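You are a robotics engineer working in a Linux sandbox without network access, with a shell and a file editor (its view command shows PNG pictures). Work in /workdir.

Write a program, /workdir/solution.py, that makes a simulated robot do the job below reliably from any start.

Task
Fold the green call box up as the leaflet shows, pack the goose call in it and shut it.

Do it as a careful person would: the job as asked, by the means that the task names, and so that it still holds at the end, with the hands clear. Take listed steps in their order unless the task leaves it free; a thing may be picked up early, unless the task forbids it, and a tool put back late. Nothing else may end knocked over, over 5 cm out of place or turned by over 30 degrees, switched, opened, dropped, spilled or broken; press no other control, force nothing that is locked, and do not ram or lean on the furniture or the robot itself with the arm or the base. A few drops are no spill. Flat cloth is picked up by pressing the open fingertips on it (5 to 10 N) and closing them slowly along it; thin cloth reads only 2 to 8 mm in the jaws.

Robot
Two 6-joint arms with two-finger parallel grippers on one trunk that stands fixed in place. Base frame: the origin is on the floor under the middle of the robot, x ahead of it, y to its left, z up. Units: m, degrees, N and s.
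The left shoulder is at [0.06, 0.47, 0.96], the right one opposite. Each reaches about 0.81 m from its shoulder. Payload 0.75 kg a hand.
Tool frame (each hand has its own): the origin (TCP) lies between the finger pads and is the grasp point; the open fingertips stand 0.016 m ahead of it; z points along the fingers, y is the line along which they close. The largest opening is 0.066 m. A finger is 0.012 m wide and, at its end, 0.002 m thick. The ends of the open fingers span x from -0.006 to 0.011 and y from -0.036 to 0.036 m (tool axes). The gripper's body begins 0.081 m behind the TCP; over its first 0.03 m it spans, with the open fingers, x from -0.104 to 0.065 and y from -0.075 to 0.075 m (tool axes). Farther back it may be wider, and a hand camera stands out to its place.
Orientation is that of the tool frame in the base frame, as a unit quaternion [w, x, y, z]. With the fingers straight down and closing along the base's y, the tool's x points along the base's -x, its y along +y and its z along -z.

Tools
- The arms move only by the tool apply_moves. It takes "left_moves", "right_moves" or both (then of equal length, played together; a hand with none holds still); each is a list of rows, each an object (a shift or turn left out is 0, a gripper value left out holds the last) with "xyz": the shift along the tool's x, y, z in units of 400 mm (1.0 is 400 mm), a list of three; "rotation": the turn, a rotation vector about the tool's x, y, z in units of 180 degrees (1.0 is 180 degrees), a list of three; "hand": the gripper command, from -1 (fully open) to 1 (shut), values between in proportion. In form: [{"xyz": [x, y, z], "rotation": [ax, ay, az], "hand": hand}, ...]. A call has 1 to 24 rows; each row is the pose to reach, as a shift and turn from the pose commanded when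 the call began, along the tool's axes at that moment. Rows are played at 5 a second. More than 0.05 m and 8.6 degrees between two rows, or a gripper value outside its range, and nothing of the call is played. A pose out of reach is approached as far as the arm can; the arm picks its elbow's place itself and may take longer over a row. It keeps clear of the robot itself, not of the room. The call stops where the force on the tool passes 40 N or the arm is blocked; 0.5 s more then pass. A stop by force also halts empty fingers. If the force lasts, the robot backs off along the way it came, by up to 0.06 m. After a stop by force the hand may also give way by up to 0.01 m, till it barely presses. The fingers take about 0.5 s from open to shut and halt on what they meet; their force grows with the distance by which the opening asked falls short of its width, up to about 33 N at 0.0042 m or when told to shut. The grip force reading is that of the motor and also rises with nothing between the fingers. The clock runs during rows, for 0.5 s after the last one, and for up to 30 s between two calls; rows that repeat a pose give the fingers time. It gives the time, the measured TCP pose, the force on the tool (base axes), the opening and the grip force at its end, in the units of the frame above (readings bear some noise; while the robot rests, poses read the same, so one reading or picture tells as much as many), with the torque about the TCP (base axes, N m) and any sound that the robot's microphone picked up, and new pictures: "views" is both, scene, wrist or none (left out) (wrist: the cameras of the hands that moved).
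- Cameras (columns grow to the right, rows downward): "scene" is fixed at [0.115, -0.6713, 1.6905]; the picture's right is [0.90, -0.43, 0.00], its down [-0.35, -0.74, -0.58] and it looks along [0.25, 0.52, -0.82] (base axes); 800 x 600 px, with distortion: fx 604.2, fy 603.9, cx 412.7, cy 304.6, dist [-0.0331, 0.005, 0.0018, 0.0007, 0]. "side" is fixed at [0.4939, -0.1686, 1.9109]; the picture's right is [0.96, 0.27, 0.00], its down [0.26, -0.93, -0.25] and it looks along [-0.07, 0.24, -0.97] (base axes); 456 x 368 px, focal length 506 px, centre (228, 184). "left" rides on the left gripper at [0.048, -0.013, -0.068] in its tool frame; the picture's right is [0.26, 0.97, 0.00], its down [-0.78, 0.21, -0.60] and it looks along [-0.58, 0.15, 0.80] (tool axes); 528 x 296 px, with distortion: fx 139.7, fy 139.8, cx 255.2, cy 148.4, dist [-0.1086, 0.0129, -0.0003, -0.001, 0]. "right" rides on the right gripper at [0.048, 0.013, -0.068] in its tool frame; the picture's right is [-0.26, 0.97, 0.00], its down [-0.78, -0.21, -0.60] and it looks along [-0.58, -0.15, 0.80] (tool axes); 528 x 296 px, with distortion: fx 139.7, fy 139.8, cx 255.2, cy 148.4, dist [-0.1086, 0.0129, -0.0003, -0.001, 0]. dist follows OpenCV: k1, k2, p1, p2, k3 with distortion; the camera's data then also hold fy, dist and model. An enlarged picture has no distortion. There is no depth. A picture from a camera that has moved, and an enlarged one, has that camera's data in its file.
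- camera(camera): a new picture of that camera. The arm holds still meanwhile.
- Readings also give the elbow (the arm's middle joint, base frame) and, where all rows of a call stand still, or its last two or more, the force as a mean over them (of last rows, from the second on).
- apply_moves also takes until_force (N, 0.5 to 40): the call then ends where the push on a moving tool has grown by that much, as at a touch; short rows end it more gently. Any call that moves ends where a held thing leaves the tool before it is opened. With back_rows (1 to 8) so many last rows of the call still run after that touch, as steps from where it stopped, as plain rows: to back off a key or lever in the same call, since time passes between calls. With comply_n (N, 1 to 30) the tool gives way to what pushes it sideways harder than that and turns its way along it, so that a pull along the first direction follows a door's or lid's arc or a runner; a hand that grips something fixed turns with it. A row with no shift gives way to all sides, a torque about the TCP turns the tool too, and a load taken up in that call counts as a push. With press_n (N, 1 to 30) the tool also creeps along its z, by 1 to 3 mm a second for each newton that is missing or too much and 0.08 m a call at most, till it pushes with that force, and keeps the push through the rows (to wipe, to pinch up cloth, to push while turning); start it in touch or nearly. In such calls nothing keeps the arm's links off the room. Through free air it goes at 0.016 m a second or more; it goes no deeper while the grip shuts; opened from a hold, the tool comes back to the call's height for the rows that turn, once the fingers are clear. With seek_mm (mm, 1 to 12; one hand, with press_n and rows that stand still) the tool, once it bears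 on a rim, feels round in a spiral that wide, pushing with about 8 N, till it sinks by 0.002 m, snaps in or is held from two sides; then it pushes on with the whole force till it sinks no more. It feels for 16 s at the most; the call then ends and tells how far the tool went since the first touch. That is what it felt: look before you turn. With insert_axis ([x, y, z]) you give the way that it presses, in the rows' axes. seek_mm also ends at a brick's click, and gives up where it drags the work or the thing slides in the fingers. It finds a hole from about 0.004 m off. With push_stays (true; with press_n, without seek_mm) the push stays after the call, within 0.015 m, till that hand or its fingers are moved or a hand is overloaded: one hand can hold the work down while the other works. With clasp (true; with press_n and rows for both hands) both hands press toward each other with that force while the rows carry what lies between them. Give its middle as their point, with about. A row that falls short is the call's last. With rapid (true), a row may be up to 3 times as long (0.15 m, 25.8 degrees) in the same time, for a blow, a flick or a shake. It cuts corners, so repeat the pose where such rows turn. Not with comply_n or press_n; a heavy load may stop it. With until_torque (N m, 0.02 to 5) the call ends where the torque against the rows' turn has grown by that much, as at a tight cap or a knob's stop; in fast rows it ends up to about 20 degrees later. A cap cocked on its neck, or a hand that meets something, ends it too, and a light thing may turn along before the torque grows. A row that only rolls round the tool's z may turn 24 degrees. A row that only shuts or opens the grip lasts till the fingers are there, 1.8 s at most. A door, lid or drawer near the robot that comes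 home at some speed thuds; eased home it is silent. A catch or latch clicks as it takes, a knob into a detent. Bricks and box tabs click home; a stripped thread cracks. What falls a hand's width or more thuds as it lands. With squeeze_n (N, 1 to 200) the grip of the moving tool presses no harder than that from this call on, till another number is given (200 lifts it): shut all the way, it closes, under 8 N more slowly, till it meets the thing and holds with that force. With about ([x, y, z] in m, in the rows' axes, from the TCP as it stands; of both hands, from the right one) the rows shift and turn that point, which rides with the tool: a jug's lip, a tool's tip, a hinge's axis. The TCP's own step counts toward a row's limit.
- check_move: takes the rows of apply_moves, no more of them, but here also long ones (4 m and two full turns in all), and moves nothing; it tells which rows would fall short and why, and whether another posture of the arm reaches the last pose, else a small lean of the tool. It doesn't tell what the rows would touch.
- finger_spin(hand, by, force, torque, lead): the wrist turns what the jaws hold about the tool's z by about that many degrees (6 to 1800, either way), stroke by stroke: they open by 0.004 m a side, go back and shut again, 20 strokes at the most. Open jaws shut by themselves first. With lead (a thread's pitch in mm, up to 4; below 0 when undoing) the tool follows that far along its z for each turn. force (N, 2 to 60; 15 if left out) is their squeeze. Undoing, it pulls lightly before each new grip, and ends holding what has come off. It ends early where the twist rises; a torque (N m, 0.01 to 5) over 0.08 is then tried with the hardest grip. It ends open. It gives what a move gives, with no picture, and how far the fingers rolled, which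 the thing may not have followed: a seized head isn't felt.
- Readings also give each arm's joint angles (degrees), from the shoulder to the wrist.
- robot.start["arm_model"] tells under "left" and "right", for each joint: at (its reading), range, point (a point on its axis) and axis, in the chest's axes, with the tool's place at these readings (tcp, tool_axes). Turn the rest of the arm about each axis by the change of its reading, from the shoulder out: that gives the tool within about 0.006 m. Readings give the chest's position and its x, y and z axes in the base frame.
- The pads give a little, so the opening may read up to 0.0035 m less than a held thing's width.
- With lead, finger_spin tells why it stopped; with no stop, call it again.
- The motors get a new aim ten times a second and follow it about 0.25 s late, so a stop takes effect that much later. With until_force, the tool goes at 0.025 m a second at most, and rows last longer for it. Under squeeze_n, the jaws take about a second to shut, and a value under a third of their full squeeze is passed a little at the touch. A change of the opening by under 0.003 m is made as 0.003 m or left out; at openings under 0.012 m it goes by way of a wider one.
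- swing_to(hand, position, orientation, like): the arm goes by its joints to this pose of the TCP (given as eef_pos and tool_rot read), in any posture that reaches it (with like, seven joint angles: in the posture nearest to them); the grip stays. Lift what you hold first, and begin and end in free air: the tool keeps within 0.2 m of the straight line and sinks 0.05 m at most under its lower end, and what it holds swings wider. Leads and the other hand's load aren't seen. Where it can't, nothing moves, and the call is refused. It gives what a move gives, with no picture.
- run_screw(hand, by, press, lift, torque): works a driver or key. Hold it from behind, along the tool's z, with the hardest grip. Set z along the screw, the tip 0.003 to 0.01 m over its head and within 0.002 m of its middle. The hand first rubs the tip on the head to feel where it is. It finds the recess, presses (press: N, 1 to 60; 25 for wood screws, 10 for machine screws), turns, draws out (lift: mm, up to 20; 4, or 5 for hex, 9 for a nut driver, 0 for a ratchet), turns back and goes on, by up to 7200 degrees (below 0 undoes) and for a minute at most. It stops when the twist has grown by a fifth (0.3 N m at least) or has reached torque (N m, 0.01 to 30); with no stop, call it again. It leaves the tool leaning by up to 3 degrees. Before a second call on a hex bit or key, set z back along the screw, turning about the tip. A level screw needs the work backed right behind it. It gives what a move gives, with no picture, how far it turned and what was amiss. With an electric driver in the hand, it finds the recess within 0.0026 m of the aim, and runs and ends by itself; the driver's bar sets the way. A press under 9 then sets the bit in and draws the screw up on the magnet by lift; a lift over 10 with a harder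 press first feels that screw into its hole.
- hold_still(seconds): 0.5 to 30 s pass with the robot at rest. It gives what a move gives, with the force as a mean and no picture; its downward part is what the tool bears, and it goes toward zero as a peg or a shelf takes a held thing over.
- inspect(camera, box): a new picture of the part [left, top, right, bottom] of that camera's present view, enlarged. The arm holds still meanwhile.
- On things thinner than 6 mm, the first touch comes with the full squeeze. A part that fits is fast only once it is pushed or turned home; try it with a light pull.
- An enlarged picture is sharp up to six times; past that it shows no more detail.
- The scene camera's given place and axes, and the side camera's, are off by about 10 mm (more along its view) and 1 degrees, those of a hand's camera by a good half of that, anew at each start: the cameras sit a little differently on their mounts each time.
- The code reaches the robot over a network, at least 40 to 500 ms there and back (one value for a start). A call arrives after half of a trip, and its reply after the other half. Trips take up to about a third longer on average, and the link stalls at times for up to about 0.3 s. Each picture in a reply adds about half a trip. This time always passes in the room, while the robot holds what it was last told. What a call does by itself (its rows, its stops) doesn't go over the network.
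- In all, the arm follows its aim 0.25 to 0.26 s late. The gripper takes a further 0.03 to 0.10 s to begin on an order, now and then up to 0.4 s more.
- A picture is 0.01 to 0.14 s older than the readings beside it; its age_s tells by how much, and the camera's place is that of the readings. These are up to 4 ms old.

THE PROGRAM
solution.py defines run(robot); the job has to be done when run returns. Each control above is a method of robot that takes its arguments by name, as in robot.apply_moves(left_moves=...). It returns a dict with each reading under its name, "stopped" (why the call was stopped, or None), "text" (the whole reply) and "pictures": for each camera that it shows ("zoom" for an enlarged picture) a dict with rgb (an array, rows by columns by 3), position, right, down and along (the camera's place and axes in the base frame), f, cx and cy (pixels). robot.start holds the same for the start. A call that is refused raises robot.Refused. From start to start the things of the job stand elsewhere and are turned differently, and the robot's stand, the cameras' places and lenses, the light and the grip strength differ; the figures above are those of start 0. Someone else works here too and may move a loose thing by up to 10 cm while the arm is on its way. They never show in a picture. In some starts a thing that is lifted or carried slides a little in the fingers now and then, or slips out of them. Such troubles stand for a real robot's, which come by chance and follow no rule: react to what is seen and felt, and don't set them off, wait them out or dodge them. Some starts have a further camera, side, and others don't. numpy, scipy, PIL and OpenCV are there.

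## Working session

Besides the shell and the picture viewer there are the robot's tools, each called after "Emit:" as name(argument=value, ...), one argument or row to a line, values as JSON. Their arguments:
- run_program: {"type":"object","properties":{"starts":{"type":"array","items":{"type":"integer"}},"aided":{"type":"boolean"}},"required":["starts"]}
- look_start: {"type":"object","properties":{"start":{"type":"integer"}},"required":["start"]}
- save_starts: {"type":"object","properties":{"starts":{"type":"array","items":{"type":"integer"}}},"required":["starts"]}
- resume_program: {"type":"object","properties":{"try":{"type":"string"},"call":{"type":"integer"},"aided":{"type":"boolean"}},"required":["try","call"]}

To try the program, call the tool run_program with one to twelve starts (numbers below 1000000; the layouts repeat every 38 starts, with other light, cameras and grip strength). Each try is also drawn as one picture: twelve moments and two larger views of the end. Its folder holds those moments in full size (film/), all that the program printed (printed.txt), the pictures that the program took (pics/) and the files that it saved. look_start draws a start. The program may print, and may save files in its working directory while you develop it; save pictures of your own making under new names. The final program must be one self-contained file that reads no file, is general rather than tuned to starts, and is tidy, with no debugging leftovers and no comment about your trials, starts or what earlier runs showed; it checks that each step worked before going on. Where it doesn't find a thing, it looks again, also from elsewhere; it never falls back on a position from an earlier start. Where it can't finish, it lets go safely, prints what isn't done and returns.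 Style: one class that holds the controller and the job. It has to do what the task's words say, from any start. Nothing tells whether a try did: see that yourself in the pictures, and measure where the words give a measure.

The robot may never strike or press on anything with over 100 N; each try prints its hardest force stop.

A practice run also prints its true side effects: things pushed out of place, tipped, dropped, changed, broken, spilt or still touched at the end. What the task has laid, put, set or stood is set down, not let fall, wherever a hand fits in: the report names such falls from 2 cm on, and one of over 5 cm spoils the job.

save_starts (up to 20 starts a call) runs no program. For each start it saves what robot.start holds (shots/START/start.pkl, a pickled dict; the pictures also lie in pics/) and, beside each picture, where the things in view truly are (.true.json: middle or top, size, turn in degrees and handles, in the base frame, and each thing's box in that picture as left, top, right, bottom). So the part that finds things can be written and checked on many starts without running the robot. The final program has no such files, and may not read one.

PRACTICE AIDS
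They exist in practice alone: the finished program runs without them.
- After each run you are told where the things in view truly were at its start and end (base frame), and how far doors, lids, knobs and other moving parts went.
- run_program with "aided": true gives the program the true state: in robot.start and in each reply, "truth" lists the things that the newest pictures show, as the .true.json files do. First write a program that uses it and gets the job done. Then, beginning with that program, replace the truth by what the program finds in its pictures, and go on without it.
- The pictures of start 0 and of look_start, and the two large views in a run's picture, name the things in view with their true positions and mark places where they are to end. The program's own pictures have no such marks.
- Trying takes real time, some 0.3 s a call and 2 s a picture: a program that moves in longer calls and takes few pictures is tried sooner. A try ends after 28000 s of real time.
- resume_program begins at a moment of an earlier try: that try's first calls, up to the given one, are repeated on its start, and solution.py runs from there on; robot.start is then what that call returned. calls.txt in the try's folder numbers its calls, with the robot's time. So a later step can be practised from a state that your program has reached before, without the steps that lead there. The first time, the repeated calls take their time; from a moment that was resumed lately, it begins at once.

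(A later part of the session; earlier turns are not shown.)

View /tmp/t.png

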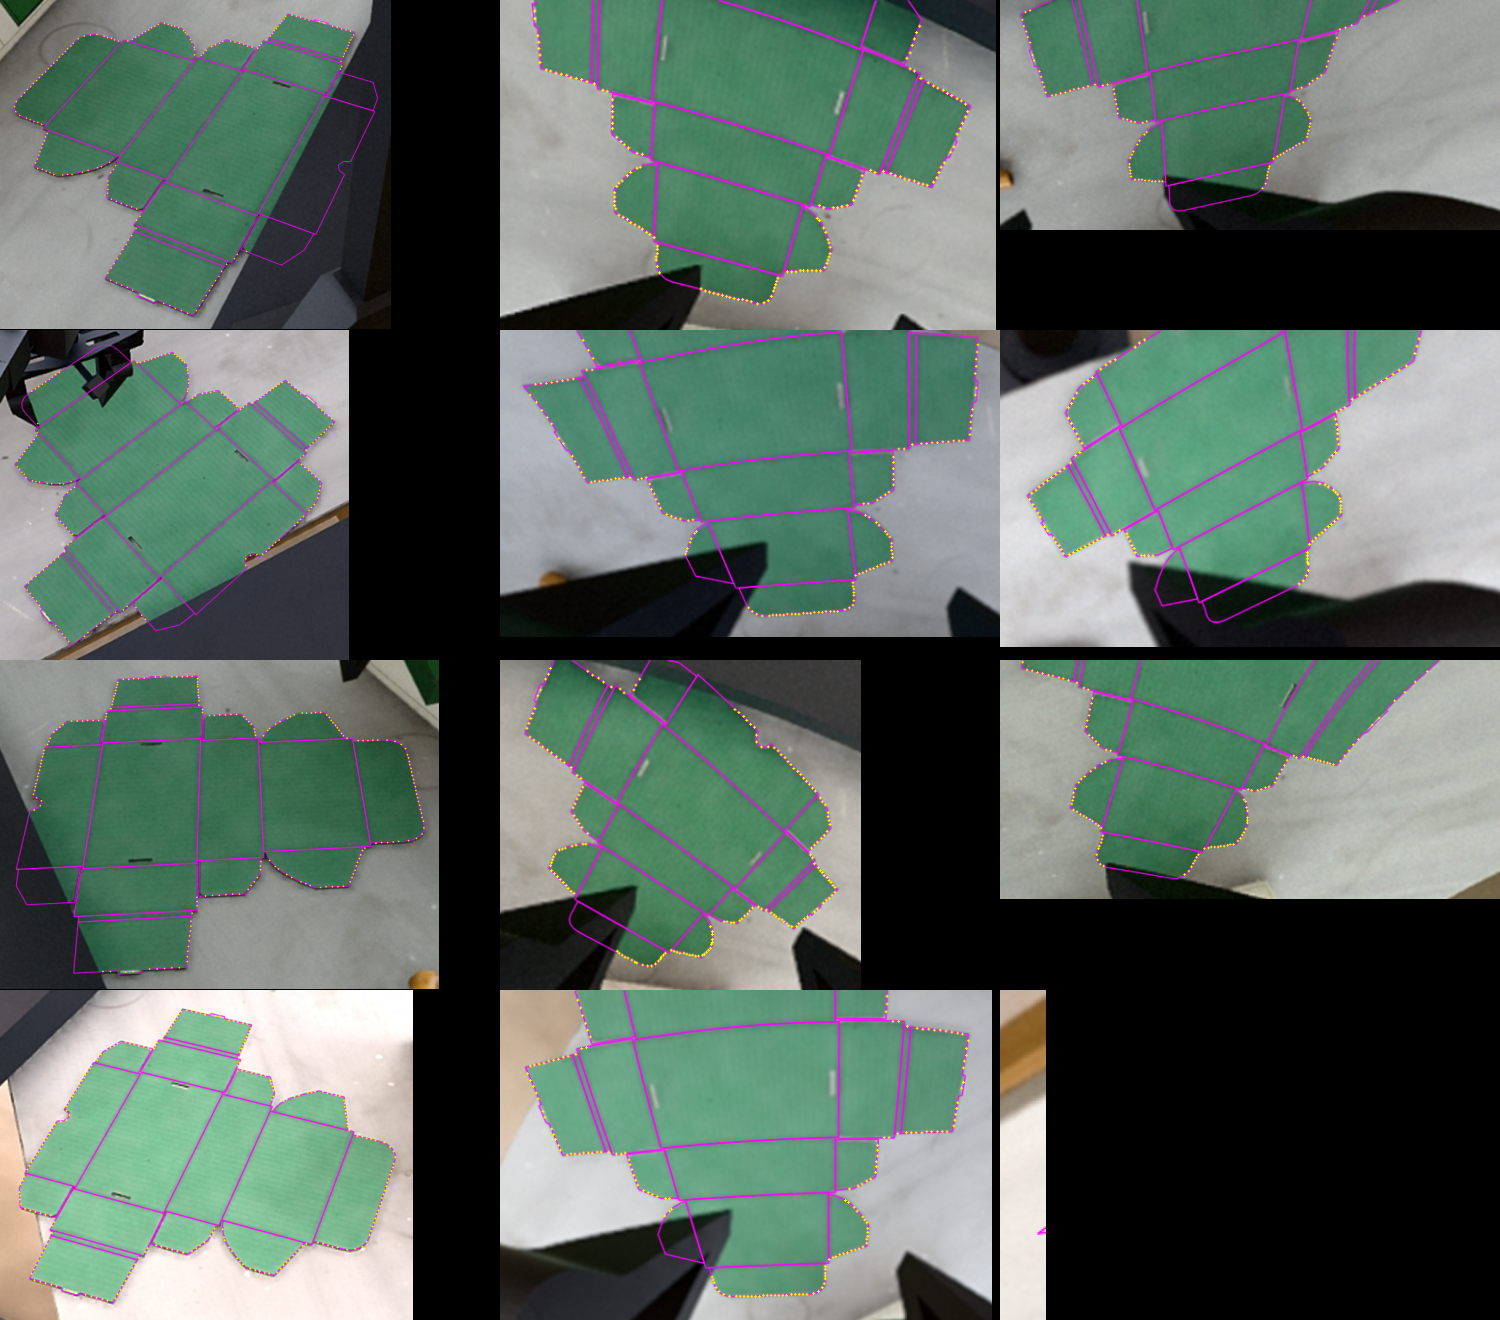

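```bash
cd /workdir && ls -la src dev && wc -l src/* && cat src/a_head.py src/c_ctl.py
```

```text
dev:
total 180
drwxr-xr-x 2 agent agent 4096 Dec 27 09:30 .
drwxr-xr-x 9 agent agent 4096 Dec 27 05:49 ..
-rw-r--r-- 1 agent agent 1413 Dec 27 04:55 cal1.py
-rw-r--r-- 1 agent agent 1989 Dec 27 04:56 cal2.py
-rw-r--r-- 1 agent agent 7600 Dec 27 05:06 ctl.py
-rw-r--r-- 1 agent agent 2174 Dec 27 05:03 dbg.py
-rw-r--r-- 1 agent agent  728 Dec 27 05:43 deck.py
-rw-r--r-- 1 agent agent 3862 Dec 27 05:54 dry.py
-rw-r--r-- 1 agent agent  921 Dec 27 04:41 e1.py
-rw-r--r-- 1 agent agent 1416 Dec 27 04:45 e2.py
-rw-r--r-- 1 agent agent 1569 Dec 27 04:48 e3.py
-rw-r--r-- 1 agent agent 1263 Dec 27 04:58 e4.py
-rw-r--r-- 1 agent agent 1227 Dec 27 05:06 e5.py
-rw-r--r-- 1 agent agent 1097 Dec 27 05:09 e6.py
-rw-r--r-- 1 agent agent 1295 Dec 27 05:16 e7.py
-rw-r--r-- 1 agent agent  452 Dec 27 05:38 e8.py
-rw-r--r-- 1 agent agent  953 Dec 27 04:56 fr1.py
-rw-r--r-- 1 agent agent 1171 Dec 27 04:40 geo.py
-rw-r--r-- 1 agent agent 3723 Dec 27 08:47 hook.py
-rw-r--r-- 1 agent agent  820 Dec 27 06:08 jl.py
-rw-r--r-- 1 agent agent 1935 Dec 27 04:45 kin.py
-rw-r--r-- 1 agent agent  791 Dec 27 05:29 lay.py
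-rw-r--r-- 1 agent agent  801 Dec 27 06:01 lay2.py
-rw-r--r-- 1 agent agent 1270 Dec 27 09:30 lib.py
-rw-r--r-- 1 agent agent 5705 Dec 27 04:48 lib0.py
-rw-r--r-- 1 agent agent  566 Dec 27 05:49 mk.py
-rw-r--r-- 1 agent agent 1003 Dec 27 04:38 mont.py
-rwxr-xr-x 1 agent agent  288 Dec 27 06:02 o.sh
-rw-r--r-- 1 agent agent 1204 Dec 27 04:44 rect.py
-rw-r--r-- 1 agent agent  663 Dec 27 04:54 rect2.py
-rw-r--r-- 1 agent agent 1107 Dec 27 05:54 s1.py
-rw-r--r-- 1 agent agent 2112 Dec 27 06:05 s2.py
-rw-r--r-- 1 agent agent 1660 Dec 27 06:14 s3.py
-rw-r--r-- 1 agent agent 1097 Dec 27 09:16 s4.py
-rw-r--r-- 1 agent agent 1243 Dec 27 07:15 s5.py
-rw-r--r-- 1 agent agent 1348 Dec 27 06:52 s6.py
-rw-r--r-- 1 agent agent  793 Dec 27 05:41 sil.py
-rw-r--r-- 1 agent agent 2196 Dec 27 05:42 stiff.py
-rw-r--r-- 1 agent agent 1045 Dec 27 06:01 stiff2.py
-rw-r--r-- 1 agent agent 1270 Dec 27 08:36 t1.py
-rw-r--r-- 1 agent agent  743 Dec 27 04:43 tile.py
-rw-r--r-- 1 agent agent 1238 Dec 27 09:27 top.py
-rw-r--r-- 1 agent agent 3764 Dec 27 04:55 vis0.py

src:
total 64
drwxr-xr-x 2 agent agent 4096 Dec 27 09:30 .
drwxr-xr-x 9 agent agent 4096 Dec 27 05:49 ..
-rw-r--r-- 1 agent agent 5607 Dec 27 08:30 a_head.py
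-rw-r--r-- 1 agent agent 5267 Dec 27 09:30 b_card.py
-rw-r--r-- 1 agent agent 7479 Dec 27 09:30 b_eyes.py
-rw-r--r-- 1 agent agent 8186 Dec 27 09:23 c_ctl.py
-rw-r--r-- 1 agent agent 8170 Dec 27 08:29 e_fold.py
-rw-r--r-- 1 agent agent 6068 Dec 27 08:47 f_sides.py
-rw-r--r-- 1 agent agent 6900 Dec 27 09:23 g_lid.py
  146 src/a_head.py
  105 src/b_card.py
  143 src/b_eyes.py
  155 src/c_ctl.py
  141 src/e_fold.py
  105 src/f_sides.py
  123 src/g_lid.py
  918 total
"""Fold the green call box, pack the goose call in it and shut it.

Lengths are in mm, angles in degrees, forces in N. The box frame has its origin on the table under the middle of the
base, u toward the lid, v to the left and w up. Hand poses in it are written for the left hand and mirrored for the
right, so that a positive v always means the hand's own side.
"""
from collections import namedtuple

import cv2
import numpy as np
from scipy.ndimage import map_coordinates
from scipy.optimize import least_squares
from scipy.spatial.transform import Rotation

HANDS = ('left', 'right')
SIDE = {'left': 1, 'right': -1}
OTHER = {'left': 'right', 'right': 'left'}
OPEN = 66.0

# The arm: shoulder, links, joint limits and joint stiffness (N m per radian).
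SHOULDER = {h: np.array([60.0, 470.0 * SIDE[h], 960.0]) for h in HANDS}
UPPER_ARM, FOREARM, WRIST = np.array([59.55, 0.0, 300.0]), 300.0, 199.7
TOOL_AT_ZERO = np.array([[0, 0, 1.0], [0, 1, 0], [-1, 0, 0]])
LIMITS = np.array([[-175, -104, 2, -175, -105, -175], [175, 70, 178, 175, 126, 175]])
STIFFNESS = np.array([80.0, 210.0, 250.0, 70.0, 170.0, 50.0])
# How far a joint rests from its aim after moving up (first row) or down; shoulder and elbow per N m of weight.
TRAIL = np.array([[-0.1, 0.02, 0.02, -0.3, -0.4, -0.25], [0.12, 0.225, 0.3, 0.3, 0.1, 0.25]])
DOWN = np.diag([-1.0, 1.0, -1.0])

Pose = namedtuple('Pose', 'p R gap push')


class Trouble(Exception):
    """A step of the job could not be done."""


def cosd(a):
    return np.cos(np.radians(a))


def sind(a):
    return np.sin(np.radians(a))


def unit(v):
    return np.asarray(v, float) / np.linalg.norm(v)


def wrap(a, period=360):
    return (a + period / 2) % period - period / 2


def rx(a):
    return np.array([[1, 0, 0], [0, cosd(a), -sind(a)], [0, sind(a), cosd(a)]])


def ry(a):
    return np.array([[cosd(a), 0, sind(a)], [0, 1, 0], [-sind(a), 0, cosd(a)]])


def rz(a):
    return np.array([[cosd(a), -sind(a), 0], [sind(a), cosd(a), 0], [0, 0, 1]])


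def turn_by(vector):
    return Rotation.from_rotvec(vector, degrees=True).as_matrix()


def turn_of(R):
    return Rotation.from_matrix(R).as_rotvec(degrees=True)


def aim(roll=0, out=0, back=0):
    """A tool pointing down, rolled about the vertical, leant out to its own side and then back toward the lid."""
    return ry(back) @ rx(-out) @ rz(roll) @ DOWN


def aside(hand):
    """A pose clear of the work and of the cameras' view of it."""
    return Pose(np.array([340, 380 * SIDE[hand], 960.0]), DOWN, OPEN, np.zeros(3))


def blend(a, b, t):
    return Pose(a.p + t * (b.p - a.p), a.R @ turn_by(t * turn_of(a.R.T @ b.R)), a.gap + t * (b.gap - a.gap),
                a.push + t * (b.push - a.push))


def linkage(hand, q):
    """The TCP, the tool's axes, and a point on and the direction of every joint axis."""
    s, shoulder = -SIDE[hand], SHOULDER[hand]
    upper = rz(s * q[0]) @ ry(q[1])
    fore = upper @ ry(q[2] - 90)
    tool = fore @ rx(s * q[3]) @ ry(q[4])
    elbow = shoulder + upper @ UPPER_ARM
    wrist = elbow + FOREARM * fore[:, 0]
    points = np.array([shoulder, shoulder, elbow, wrist, wrist, wrist])
    axes = np.array([[0, 0, s], upper[:, 1], upper[:, 1], s * fore[:, 0], tool[:, 1], s * tool[:, 0]])
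    return wrist + WRIST * tool[:, 0], tool @ rx(s * q[5]) @ TOOL_AT_ZERO, points, axes


def forward(hand, q):
    return linkage(hand, q)[:2]


def jacobian(hand, q):
    """The TCP's shift per radian of each joint."""
    p, _, points, axes = linkage(hand, q)
    return np.cross(axes, p - points).T


def inverse(hand, p, R, near=None):
    """The joint angles that reach a pose with the elbow up, or None: nearest to `near`, else with the wrist down."""
    s, length = -SIDE[hand], np.linalg.norm(UPPER_ARM)
    wrist = p - WRIST * R[:, 2] - SHOULDER[hand]
    waist, out, far = np.degrees(np.arctan2(wrist[1], wrist[0])), np.hypot(*wrist[:2]), np.linalg.norm(wrist)
    if not 100 < far < length + FOREARM - 0.1:
        return None
    rise = np.degrees(np.arctan2(wrist[2], out) + np.arccos((length**2 + far**2 - FOREARM**2) / (2 * length * far)))
    shoulder = 90 - rise - np.degrees(np.arctan2(UPPER_ARM[0], UPPER_ARM[2]))
    dip = np.degrees(np.arctan2(length * sind(rise) - wrist[2], out - length * cosd(rise)))
    M = (rz(waist) @ ry(dip)).T @ R @ TOOL_AT_ZERO.T
    found = []
    for g in (1, -1):
        last = [s * np.arctan2(g * M[1, 0], -g * M[2, 0]), g * np.arccos(np.clip(M[0, 0], -1, 1)),
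                s * np.arctan2(g * M[0, 1], g * M[0, 2])]
        found.append(np.r_[s * waist, shoulder, dip - shoulder + 90, np.degrees(last)])
    if near is None:
        return found[0]
    return min((near + wrap(q - near) for q in found), key=lambda q: np.abs(q - near).sum())


def trail(hand, q, way):
    """How far the joints come to rest from their aim, given the way (+1, -1 or 0) each has last moved."""
    p, R, (shoulder, _, elbow, wrist, *_), _ = linkage(hand, q)
    out = unit(np.r_[(wrist - shoulder)[:2], 0])
    masses = [(0.8, shoulder + 0.7 * (elbow - shoulder)), (0.32, elbow + 0.35 * (wrist - elbow)),
              (0.41, elbow + 0.88 * (wrist - elbow)), (0.12, wrist + 50 * R[:, 2]), (0.85, p + R @ [-18, 0, -95])]
    load = np.ones(6)
    load[1] = 0.00981 * sum(m * (x - shoulder) @ out for m, x in masses)
    load[2] = 0.00981 * sum(m * (x - elbow) @ out for m, x in masses[1:])
    return load * (TRAIL[0] + TRAIL[1] + way * (TRAIL[0] - TRAIL[1])) / 2


def strain(hand, q, push):
    """How far the joints' aims must lead for the tool to push with a force."""
    return np.degrees(jacobian(hand, q).T @ push / 1000 / STIFFNESS)


class BoxPacker:
    """The controller of both arms and the job."""

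    def __init__(self, robot):
        self.robot = robot
        self.reply = robot.start
        self.offset = {h: np.zeros(6) for h in HANDS}
        self.way = {h: np.zeros(6) for h in HANDS}
        self.command = {h: self.reading(h) for h in HANDS}
        self.goal = {h: Pose(*self.reading(h), OPEN, np.zeros(3)) for h in HANDS}
        self.origin, self.yaw = None, 0.0

    # ---------------------------------------------------------------- the arms

    def call(self, name, **arguments):
        reply = getattr(self.robot, name)(**arguments)
        if 'left_eef_pos' in reply:
            self.reply = reply
        return reply

    def reading(self, hand):
        w, *xyz = self.reply[hand + '_tool_rot']
        return 1000 * np.array(self.reply[hand + '_eef_pos']), Rotation.from_quat(xyz + [w]).as_matrix()

    def joints(self, hand):
        """The six joint readings, refined by the finer reading of the TCP."""
        q = np.delete(np.array(self.reply[hand + '_joint angles'], float), 2)
        J = np.radians(jacobian(hand, q))
        return q + J.T @ np.linalg.solve(J @ J.T + 2 * np.eye(3), self.reading(hand)[0] - forward(hand, q)[0])

    def pose(self, hand):
        """Where the tool truly is, as far as the calibration tells."""
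        return Pose(*forward(hand, self.joints(hand) + self.offset[hand]), self.goal[hand].gap, np.zeros(3))

    def gap(self, hand):
        return 1000 * self.reply[hand + '_finger_gap']

    def move(self, step=45, turn=8, firm=False, **arguments):
        """Lead one hand or both through lists of poses, in rows of at most `step` and `turn`; False if stopped."""
        routes = {h: arguments.pop(h) for h in HANDS if h in arguments}
        paths = {h: [self.goal[h]] for h in routes}
        for i in range(max(map(len, routes.values()))):
            legs = {h: (paths[h][-1], route[min(i, len(route) - 1)]) for h, route in routes.items()}
            size = max(max(np.linalg.norm(b.p - a.p) / step, np.linalg.norm(turn_of(a.R.T @ b.R)) / turn)
                       for a, b in legs.values())
            count = max(1, int(np.ceil(size - 1e-6)))
            for h, (a, b) in legs.items():
                paths[h] += [blend(a, b, (k + 1) / count) for k in range(count)]
        return self.play({h: self.aims(h, path, firm) for h, path in paths.items()}, **arguments)

    def aims(self, hand, path, firm=False):
        """For each pose after the first, the pose to command so that the soft joints get there.

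        With `firm` the push is a least value: the elbow's friction is always taken to work against it.
        """
        q, way, held, rows = self.joints(hand), self.way[hand], None, []
        for pose in path:
            q = inverse(hand, pose.p, pose.R, q + self.offset[hand])
            if q is None:
                raise Trouble('the %s arm cannot reach its work' % hand)
            q = q - self.offset[hand]
            lead = strain(hand, q, pose.push)
            target = q + lead
            if held is None:
                held = target
                continue
            moved = np.abs(target - held) > 0.06
            way, held = np.where(moved, np.sign(target - held), way), np.where(moved, target, held)
            if firm and abs(lead[2]) > 0.1:
                way[2] = np.sign(lead[2])
            rows.append((Pose(*forward(hand, target - trail(hand, q, way)), pose.gap, pose.push), pose, way))
        return rows

    def play(self, rows, **options):
        """Send rows of (command, goal, way), split to the size and number that a call takes."""
        steps = {h: [] for h in rows}
        last = {h: Pose(*self.command[h], self.goal[h].gap, np.zeros(3)) for h in rows}
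        for row in zip(*rows.values()):
            size = max(max(np.linalg.norm(r[0].p - last[h].p) / 49.5,
                           np.linalg.norm(turn_of(last[h].R.T @ r[0].R)) / 8.55) for h, r in zip(rows, row))
            count = max(1, int(np.ceil(size)))
            for h, r in zip(rows, row):
                steps[h] += [(blend(last[h], r[0], (k + 1) / count), r[1], r[2]) for k in range(count)]
                last[h] = r[0]
        total = max(map(len, steps.values()))
        for first in range(0, total, 24):
            moves = {}
            for h in steps:
                part, (p, R) = steps[h][first:first + 24], self.command[h]
                moves[h + '_moves'] = [dict(xyz=(R.T @ (c.p - p) / 400).tolist(),
                                            rotation=(turn_of(R.T @ c.R) / 180).tolist(),
                                            hand=float(np.clip(1 - 2 * c.gap / OPEN, -1, 1))) for c, _, _ in part]
                self.command[h], self.goal[h], self.way[h] = part[-1][0][:2], part[-1][1], part[-1][2]
            reply = self.call('apply_moves', **moves, **options)
            if reply['stopped'] or 'out of reach' in reply['text']:
                for h in HANDS if reply['stopped'] else steps:
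                    self.take_over(h)
                return False
        return True

    def steer(self, hand, poses, step=8):
        """Go from pose to pose, learning on the way the sideways force that the soft waist joint has to make up for."""
        extra = np.zeros(3)
        for pose in poses:
            route = {hand: [pose._replace(push=pose.push + extra)]}
            self.move(step=step, **route) or self.move(step=step, **route)
            lever = jacobian(hand, self.joints(hand))[:, 0]
            lag = lever @ (pose.p - self.pose(hand).p) / (lever @ lever)
            extra += 900 * STIFFNESS[0] * lag * lever / (lever @ lever)
            extra *= min(1, 8 / np.linalg.norm(extra))

    def travel(self, **poses):
        """Take hands through free air by their joints, to the posture with the wrist bent downward."""
        ends = {h: inverse(h, pose.p, pose.R) for h, pose in poses.items()}
        if any(q is None for q in ends.values()):
            raise Trouble('an arm cannot reach its work')
        starts = {h: self.joints(h) + self.offset[h] for h in poses}
        count = 1
        while True:
            paths = {h: [Pose(*forward(h, starts[h] + k / count * (ends[h] - starts[h])), pose.gap, np.zeros(3))
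                         for k in range(count + 1)] for h, pose in poses.items()}
            size = max(max(np.linalg.norm(b.p - a.p) / 47, np.linalg.norm(turn_of(a.R.T @ b.R)) / 8.3,
                           np.abs(ends[h] - starts[h]).max() / count / 12)
                       for h, path in paths.items() for a, b in zip(path, path[1:]))
            if size <= 1:
                return self.play({h: self.aims(h, path) for h, path in paths.items()})
            count = max(count + 1, int(count * size))

    def take_over(self, hand):
        """Command the pose that keeps the hand where it is: rows count from the commanded pose, which a stop hides."""
        q, self.goal[hand], self.way[hand] = self.joints(hand), self.pose(hand), np.zeros(6)
        p, R = self.command[hand] = forward(hand, q - trail(hand, q, 0))
        self.call('swing_to', hand=hand, position=(p / 1000).tolist(),
                  orientation=np.roll(Rotation.from_matrix(R).as_quat(), 1).tolist())

    def wait(self, seconds):
        self.call('hold_still', seconds=seconds)

    def tip(self, hand, point, R, gap=0.0, finger=0, push=(0, 0, 0), depth=0.0):
        """The pose that puts a fingertip (+1 or -1 along the tool's y, 0 between them) at a point of the box frame.

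        With `depth` the place that far up the fingers goes there instead.
        """
        mirror = np.diag([1.0, SIDE[hand], 1.0])
        axes = rz(self.yaw) @ mirror
        tcp = np.asarray(point, float) - R @ [2.5, finger * gap / 2, 16 - depth]
        return Pose(self.origin + axes @ tcp, axes @ R @ mirror, float(gap), axes @ np.asarray(push, float))

    def shifted(self, hand, by, gap=None):
        """The hand's goal, moved in the box frame and with no push."""
        goal = self.goal[hand]
        by = rz(self.yaw) @ np.multiply(by, [1, SIDE[hand], 1])
        return Pose(goal.p + by, goal.R, goal.gap if gap is None else gap, np.zeros(3))
```

```bash
cd /workdir && cat src/b_card.py src/b_eyes.py
```

```text
def both_ways(half):
    return half + [(u, -v) for u, v in half[::-1]]


def blank():
    """The panels of the flat blank, parents first: parent, a point on the crease, the way it folds up from, outline."""
    ear = [(54, 95), (110, 95), (108.5, 117), (95.5, 141.8), (54, 141.8)]
    flap = [(212.1, 82), (244, 82), (252.5, 80.3), (259.6, 75.6), (264.3, 68.5), (266, 60)]
    wing = [(114.5, 86.9), (116, 93), (120.5, 104), (128, 115), (141, 127), (156.5, 138.3), (187, 138.3), (204.5, 86.9)]
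    panels = {'base': (None, None, None, both_ways([(-51.5, 98.3), (51.5, 98.3)])),
              'front': ('base', (-51.5, 0), (-1, 0), both_ways([(-102, 0), (-105, 7), (-112, 10), (-112, 95), (-51.5, 95)])),
              'back': ('base', (51.5, 0), (1, 0), both_ways([(51.5, 95), (112.6, 95)])),
              'lid': ('back', (112.6, 0), (1, 0), both_ways([(112.6, 86.9), (212.1, 86.9)])),
              'flap': ('lid', (212.1, 0), (1, 0), both_ways(flap))}
    for hand, s in SIDE.items():
        for name, parent, v, outline in (
                ('front ear', 'front', 95, [(-u, v) for u, v in ear]), ('back ear', 'back', 95, ear),
                ('outer', 'base', 98.3, [(-52.7, 98.3), (-52.7, 159.3), (52.7, 159.3), (52.7, 98.3)]),
                ('top', hand + ' outer', 159.3, [(-48.5, 159.3), (-48.3, 166.1), (48.3, 166.1), (48.5, 159.3)]),
                ('inner', hand + ' top', 166.1, [(-48.3, 166.1), (-45.6, 224.3), (-10, 224.3), (-9, 227.9), (9, 227.9),
                                                 (10, 224.3), (45.6, 224.3), (48.3, 166.1)]),
                ('wing', 'lid', 86.9, wing)):
            panels[hand + ' ' + name] = (parent, (0, s * v), (0, s), [(u, s * v) for u, v in outline])
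    return panels


def rim(outline):
    """Points 6 mm apart round an outline, the direction of the outline at each, and whether it is a corner."""
    points = []
    for a, b in zip(np.array(outline, float), np.roll(outline, -1, axis=0)):
        count = int(np.ceil(np.linalg.norm(b - a) / 6))
        points += [[*(a + (b - a) * k / count), 0, *unit(b - a), 0, k == 0] for k in range(count)]
    return np.array(points)


PANELS = blank()
RIMS = [rim(outline) for *_, outline in PANELS.values()]
RIM, OWNER = np.vstack(RIMS), np.repeat(np.arange(len(RIMS)), [len(r) for r in RIMS])
OUTLINE = RIM[:, :2]
# A state of the box: the place and turn of its base, and the angle of every crease.
FLAT = dict.fromkeys(['x', 'y', 'z', 'yaw', 'pitch', 'roll', *list(PANELS)[1:]], 0.0)


def placement(box):
    return np.array([box['x'], box['y'], box['z']]), rz(box['yaw']) @ ry(box['pitch']) @ rx(box['roll'])


def folded(box):
    """The rim points of all panels in a state: their places in the card's middle plane, directions and normals."""
    p, R = placement(box)
    frames = {'base': (p + 1.5 * R[:, 2], R)}
    for name, (parent, crease, way, _) in list(PANELS.items())[1:]:
        (p, R), crease = frames[parent], np.array([*crease, 0])
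        turned = R @ (ry(-way[0] * box[name]) if way[0] else rx(way[1] * box[name]))
        frames[name] = (p + (R - turned) @ crease, turned)
    p, R = (np.array(part)[OWNER] for part in zip(*frames.values()))
    return p + np.einsum('nij,nj->ni', R, RIM[:, :3]), np.einsum('nij,nj->ni', R, RIM[:, 3:6]), R[:, :, 2]


PINS = [(u, s * v) for u, v in ((80, 115), (-80, 115), (20, 135), (15, 190), (170, 110), (175, 65), (238, 45),
                                (-85, 65), (80, 65)) for s in (1, -1)]
DECK = 250  # the fingertips keep this far ahead of the robot
AJAR = -8  # the lid is held this far past upright while its wings and flap are folded
FRONT, BACK, WALL, LID, FLAP = -1, 1, 61.0, 99.5, 54.0


def moment(angle):
    """The moment (N mm) of a long crease that is bent this far for the first time."""
    return 480 * np.radians(min(angle, 14 + 0.43 * (angle - 14)))


def along(end, angle):
    """The direction up the front or back wall, and its inward normal, when it is folded by an angle."""
    return np.array([end * cosd(angle), 0, sind(angle)]), np.array([-end * sind(angle), 0, cosd(angle)])


def on_wall(end, radius, angle, v=0.0):
    """A place on the outer face of the front or back wall."""
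    up, inward = along(end, angle)
    return [end * 51.5, v, 1.5] + radius * up - 1.5 * inward


def across(angle):
    """The direction along a panel of the side flap that has turned by an angle, and its inward normal."""
    return np.array([0, cosd(angle), sind(angle)]), np.array([0, -sind(angle), cosd(angle)])


def on_inner_wall(outer, inner, radius):
    """A place on the face of the inner wall that lay on the table, when the two walls have turned by these angles."""
    crease = [0, 98.3, 1.5] + WALL * across(outer)[0] + 6.8 * across((outer + inner) / 2)[0]
    return crease + radius * across(inner)[0] - 1.5 * across(inner)[1]


def on_lid(lid, length, inside=0.0, v=0.0):
    """A place this far up the lid and inside its middle plane, when the lid is shut by an angle."""
    up, inward = along(BACK, 90 + lid)
    return [51.5, v, 1.5 + WALL] + length * up + inside * inward


def on_flap(lid, flap, radius):
    """A place on the outer face of the tuck flap."""
    up, inward = along(BACK, 90 + lid + flap)
    return on_lid(lid, LID) + radius * up - 1.5 * inward


# A picture: the camera's place, axes and lens, and how green, light and orange each pixel is beside the table.
View = namedtuple('View', 'p R lens green light orange')


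def view_of(picture):
    rgb = cv2.GaussianBlur(np.asarray(picture['rgb'], np.float32), (0, 0), 0.6)
    least = rgb.min(axis=2)
    r, g, b = np.moveaxis(rgb / np.median(rgb[least >= np.percentile(least, 85)], axis=0), 2, 0)
    dist = picture.get('dist')
    lens = (picture['f'], picture.get('fy', picture['f']), picture['cx'] - 0.5, picture['cy'] - 0.5,
            *(np.zeros(5) if dist is None else dist))
    orange = np.minimum((r - b) / (r + 0.1) - 0.42, (r - g) / (r + 0.1) - 0.05)
    return View(1000 * np.array(picture['position']), np.column_stack([picture[k] for k in ('right', 'down', 'along')]),
                lens, g - 0.7 * r - 0.3 * b, (r + g + b) / 3, orange)


def project(view, points):
    """The pixels of points; those outside the lens's field land far off the picture."""
    fx, fy, cx, cy, k1, k2, p1, p2, k3 = view.lens
    x, y, z = np.moveaxis((points - view.p) @ view.R, -1, 0)
    z = np.maximum(z, np.hypot(x, y) / 4 + 1e-6)
    x, y = x / z, y / z
    r = x * x + y * y
    grow = 1 + r * (k1 + r * (k2 + r * k3)) if k2 > 0 else 1 + np.minimum(r, 1) * (k1 + np.minimum(r, 1) * k2)
    return np.stack([fx * (x * grow + 2 * p1 * x * y + p2 * (r + 2 * x * x)) + cx,
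                     fy * (y * grow + p1 * (r + 2 * y * y) + 2 * p2 * x * y) + cy], -1)


def sample(image, pixels, outside=0.0):
    return map_coordinates(image, [pixels[..., 1], pixels[..., 0]], order=1, cval=outside)


def evidence(view):
    """1 where a pixel shows card, -1 where it shows what lies behind, 0 where the dark robot may hide either."""
    return np.where(view.green > 0.1, 1, np.where(view.light > 0.45, -1, 0)).astype(np.float32)


def seen_side(view, points, normals):
    return points + 1.5 * normals * np.sign(((view.p - points) * normals).sum(axis=1))[:, None]


def silhouette(view, pixels):
    mask = np.zeros(view.green.shape, np.uint8)
    for panel in range(len(RIMS)):
        cv2.fillPoly(mask, [np.round(16 * pixels[OWNER == panel]).astype(np.int32)], 1, shift=4)
    return mask


def search(views, box, span, turn):
    """The place and yaw, up to `span` and `turn` from those given, at which the box covers the most green."""
    points = folded({**box, 'x': 0, 'y': 0, 'yaw': 0})[0]
    middles = np.array([points[OWNER == panel].mean(axis=0) for panel in range(len(RIMS))])[OWNER]
    points = (points + 0.12 * (middles - points))[::7]
    maps = [cv2.GaussianBlur(evidence(view), (0, 0), view.lens[0] / 150) for view in views]
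    while span > 6:
        steps, turns = np.linspace(-span, span, 21), np.linspace(-turn, turn, 2 * int(np.ceil(turn / 8)) + 3)
        places = np.stack(np.meshgrid(box['x'] + steps, box['y'] + steps, 0), -1).reshape(-1, 1, 3)
        scores = np.array([sum(sample(m, project(view, places + points @ rz(box['yaw'] + a).T)).sum(axis=1)
                               for view, m in zip(views, maps)) for a in turns])
        a, place = np.unravel_index(scores.argmax(), scores.shape)
        box = {**box, 'x': places[place, 0, 0], 'y': places[place, 0, 1], 'yaw': wrap(box['yaw'] + turns[a])}
        span, turn = span / 8, min(turn / 4, 8)
    return box


def overlap(views, maps, box):
    """How well the box's silhouette covers the green and keeps off the rest, as an area at the box (mm2)."""
    points, _, normals = folded(box)
    return sum(m[silhouette(view, project(view, seen_side(view, points, normals))) > 0].sum()
               * (np.linalg.norm(placement(box)[0] - view.p) / view.lens[0])**2 for view, m in zip(views, maps))


def settle(views, box, loose):
    """Vary the loose values one by one, each by up to its allowance, for the best overlap."""
    maps = [evidence(view) for view in views]
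    for share in (1, 0.3):
        for name, allowance in loose.items():
            trials = [{**box, name: box[name] + share * allowance * t} for t in np.linspace(-1, 1, 9)]
            scores = [overlap(views, maps, trial) for trial in trials] - 150 * np.abs(np.linspace(-1, 1, 9))
            box = trials[np.argmax(scores)]
    return box


def edges(view, box, reach):
    """Where the card's outline shows against something light, within `reach` pixels of where it is expected.

    Gives the rim points' numbers, the pixels found and the outline's normals there, and how many were looked for.
    """
    points, directions, normals = folded(box)
    points = seen_side(view, points, normals)
    pixels = project(view, points)
    way = project(view, points + directions) - pixels
    out = way[:, ::-1] * [1, -1] / (np.linalg.norm(way, axis=1)[:, None] + 1e-9)
    mask = silhouette(view, pixels).astype(np.float32)
    before, after = (sample(mask, pixels[:, None] + s * np.array([2, 3.5, 5])[:, None] * out[:, None], 0.5).mean(axis=1)
                     for s in (-1, 1))
    chosen = np.flatnonzero((np.abs(before - after) > 0.9) & (RIM[:, 6] == 0))
    out, offsets = (out * np.sign(before - after)[:, None])[chosen], np.arange(-reach - 4, reach + 4.1, 0.5)
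    lines = pixels[chosen, None] + offsets[:, None] * out[:, None]
    found, hidden = [], 0
    for i, n, green, light in zip(chosen, out, sample(view.green, lines, np.nan), sample(view.light, lines)):
        middle = len(offsets) // 2
        hidden += not (green[middle + 6] > 0.1 or light[middle + 6] > 0.45)
        fall = np.nan_to_num(green[5:-11] - green[11:-5]) * (light[14:-2] > 0.45) * (1 - 0.3 * np.abs(offsets[8:-8]) / reach)
        j = fall.argmax() + 8
        high, low = green[j - 8:j - 4].mean(), green[j + 5:j + 9].mean()
        if fall.max() > 0.06 and high - low > 0.09 and low < 0.08:
            share = np.clip((green[j - 5:j + 6] - low) / (high - low), -0.2, 1.2)
            found.append([i, *(pixels[i] + (offsets[j - 5] - 0.25 + 0.5 * share.sum()) * n), *n])
    found = np.array(found).reshape(-1, 5)
    return found[:, 0].astype(int), found[:, 1:3], found[:, 3:], len(chosen) - hidden


def fit(views, box, loose, reaches=(10, 6, 3, 2)):
    """Fit the loose values to the card's outline in all views.

    Gives the state, the share of the outline in sight that agrees with it, and how sure each value is.
    """
    names, allowance = list(loose), np.array(list(loose.values()), float)
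    x = np.zeros(len(names))

    def state(x):
        return {**box, **{name: box[name] + change for name, change in zip(names, x * allowance)}}

    def misses(x):
        points, _, normals = folded(state(x))
        return np.concatenate([((project(view, seen_side(view, points[i], normals[i])) - pixels) * out).sum(axis=1)
                               for view, (i, pixels, out, _) in zip(views, found)])

    for reach in reaches:
        found = [edges(view, state(x), reach) for view in views]
        miss = misses(x)
        slope = np.column_stack([(misses(x + 0.001 * e) - miss) / 0.001 for e in np.eye(len(x))])
        step = np.zeros(len(x))
        for _ in range(8):
            weight = 1 / ((reach / 3)**2 + (miss + slope @ step)**2) / 3
            sureness = slope.T @ (weight[:, None] * slope) + np.eye(len(x))
            step = -np.linalg.solve(sureness, slope.T @ (weight * miss) + x)
        x = x + step
    agreed = (np.abs(misses(x)) < 1.5).sum() / max(30, sum(f[3] for f in found))
    return state(x), agreed, dict(zip(names, allowance * np.sqrt(np.diag(np.linalg.inv(sureness)))))
```

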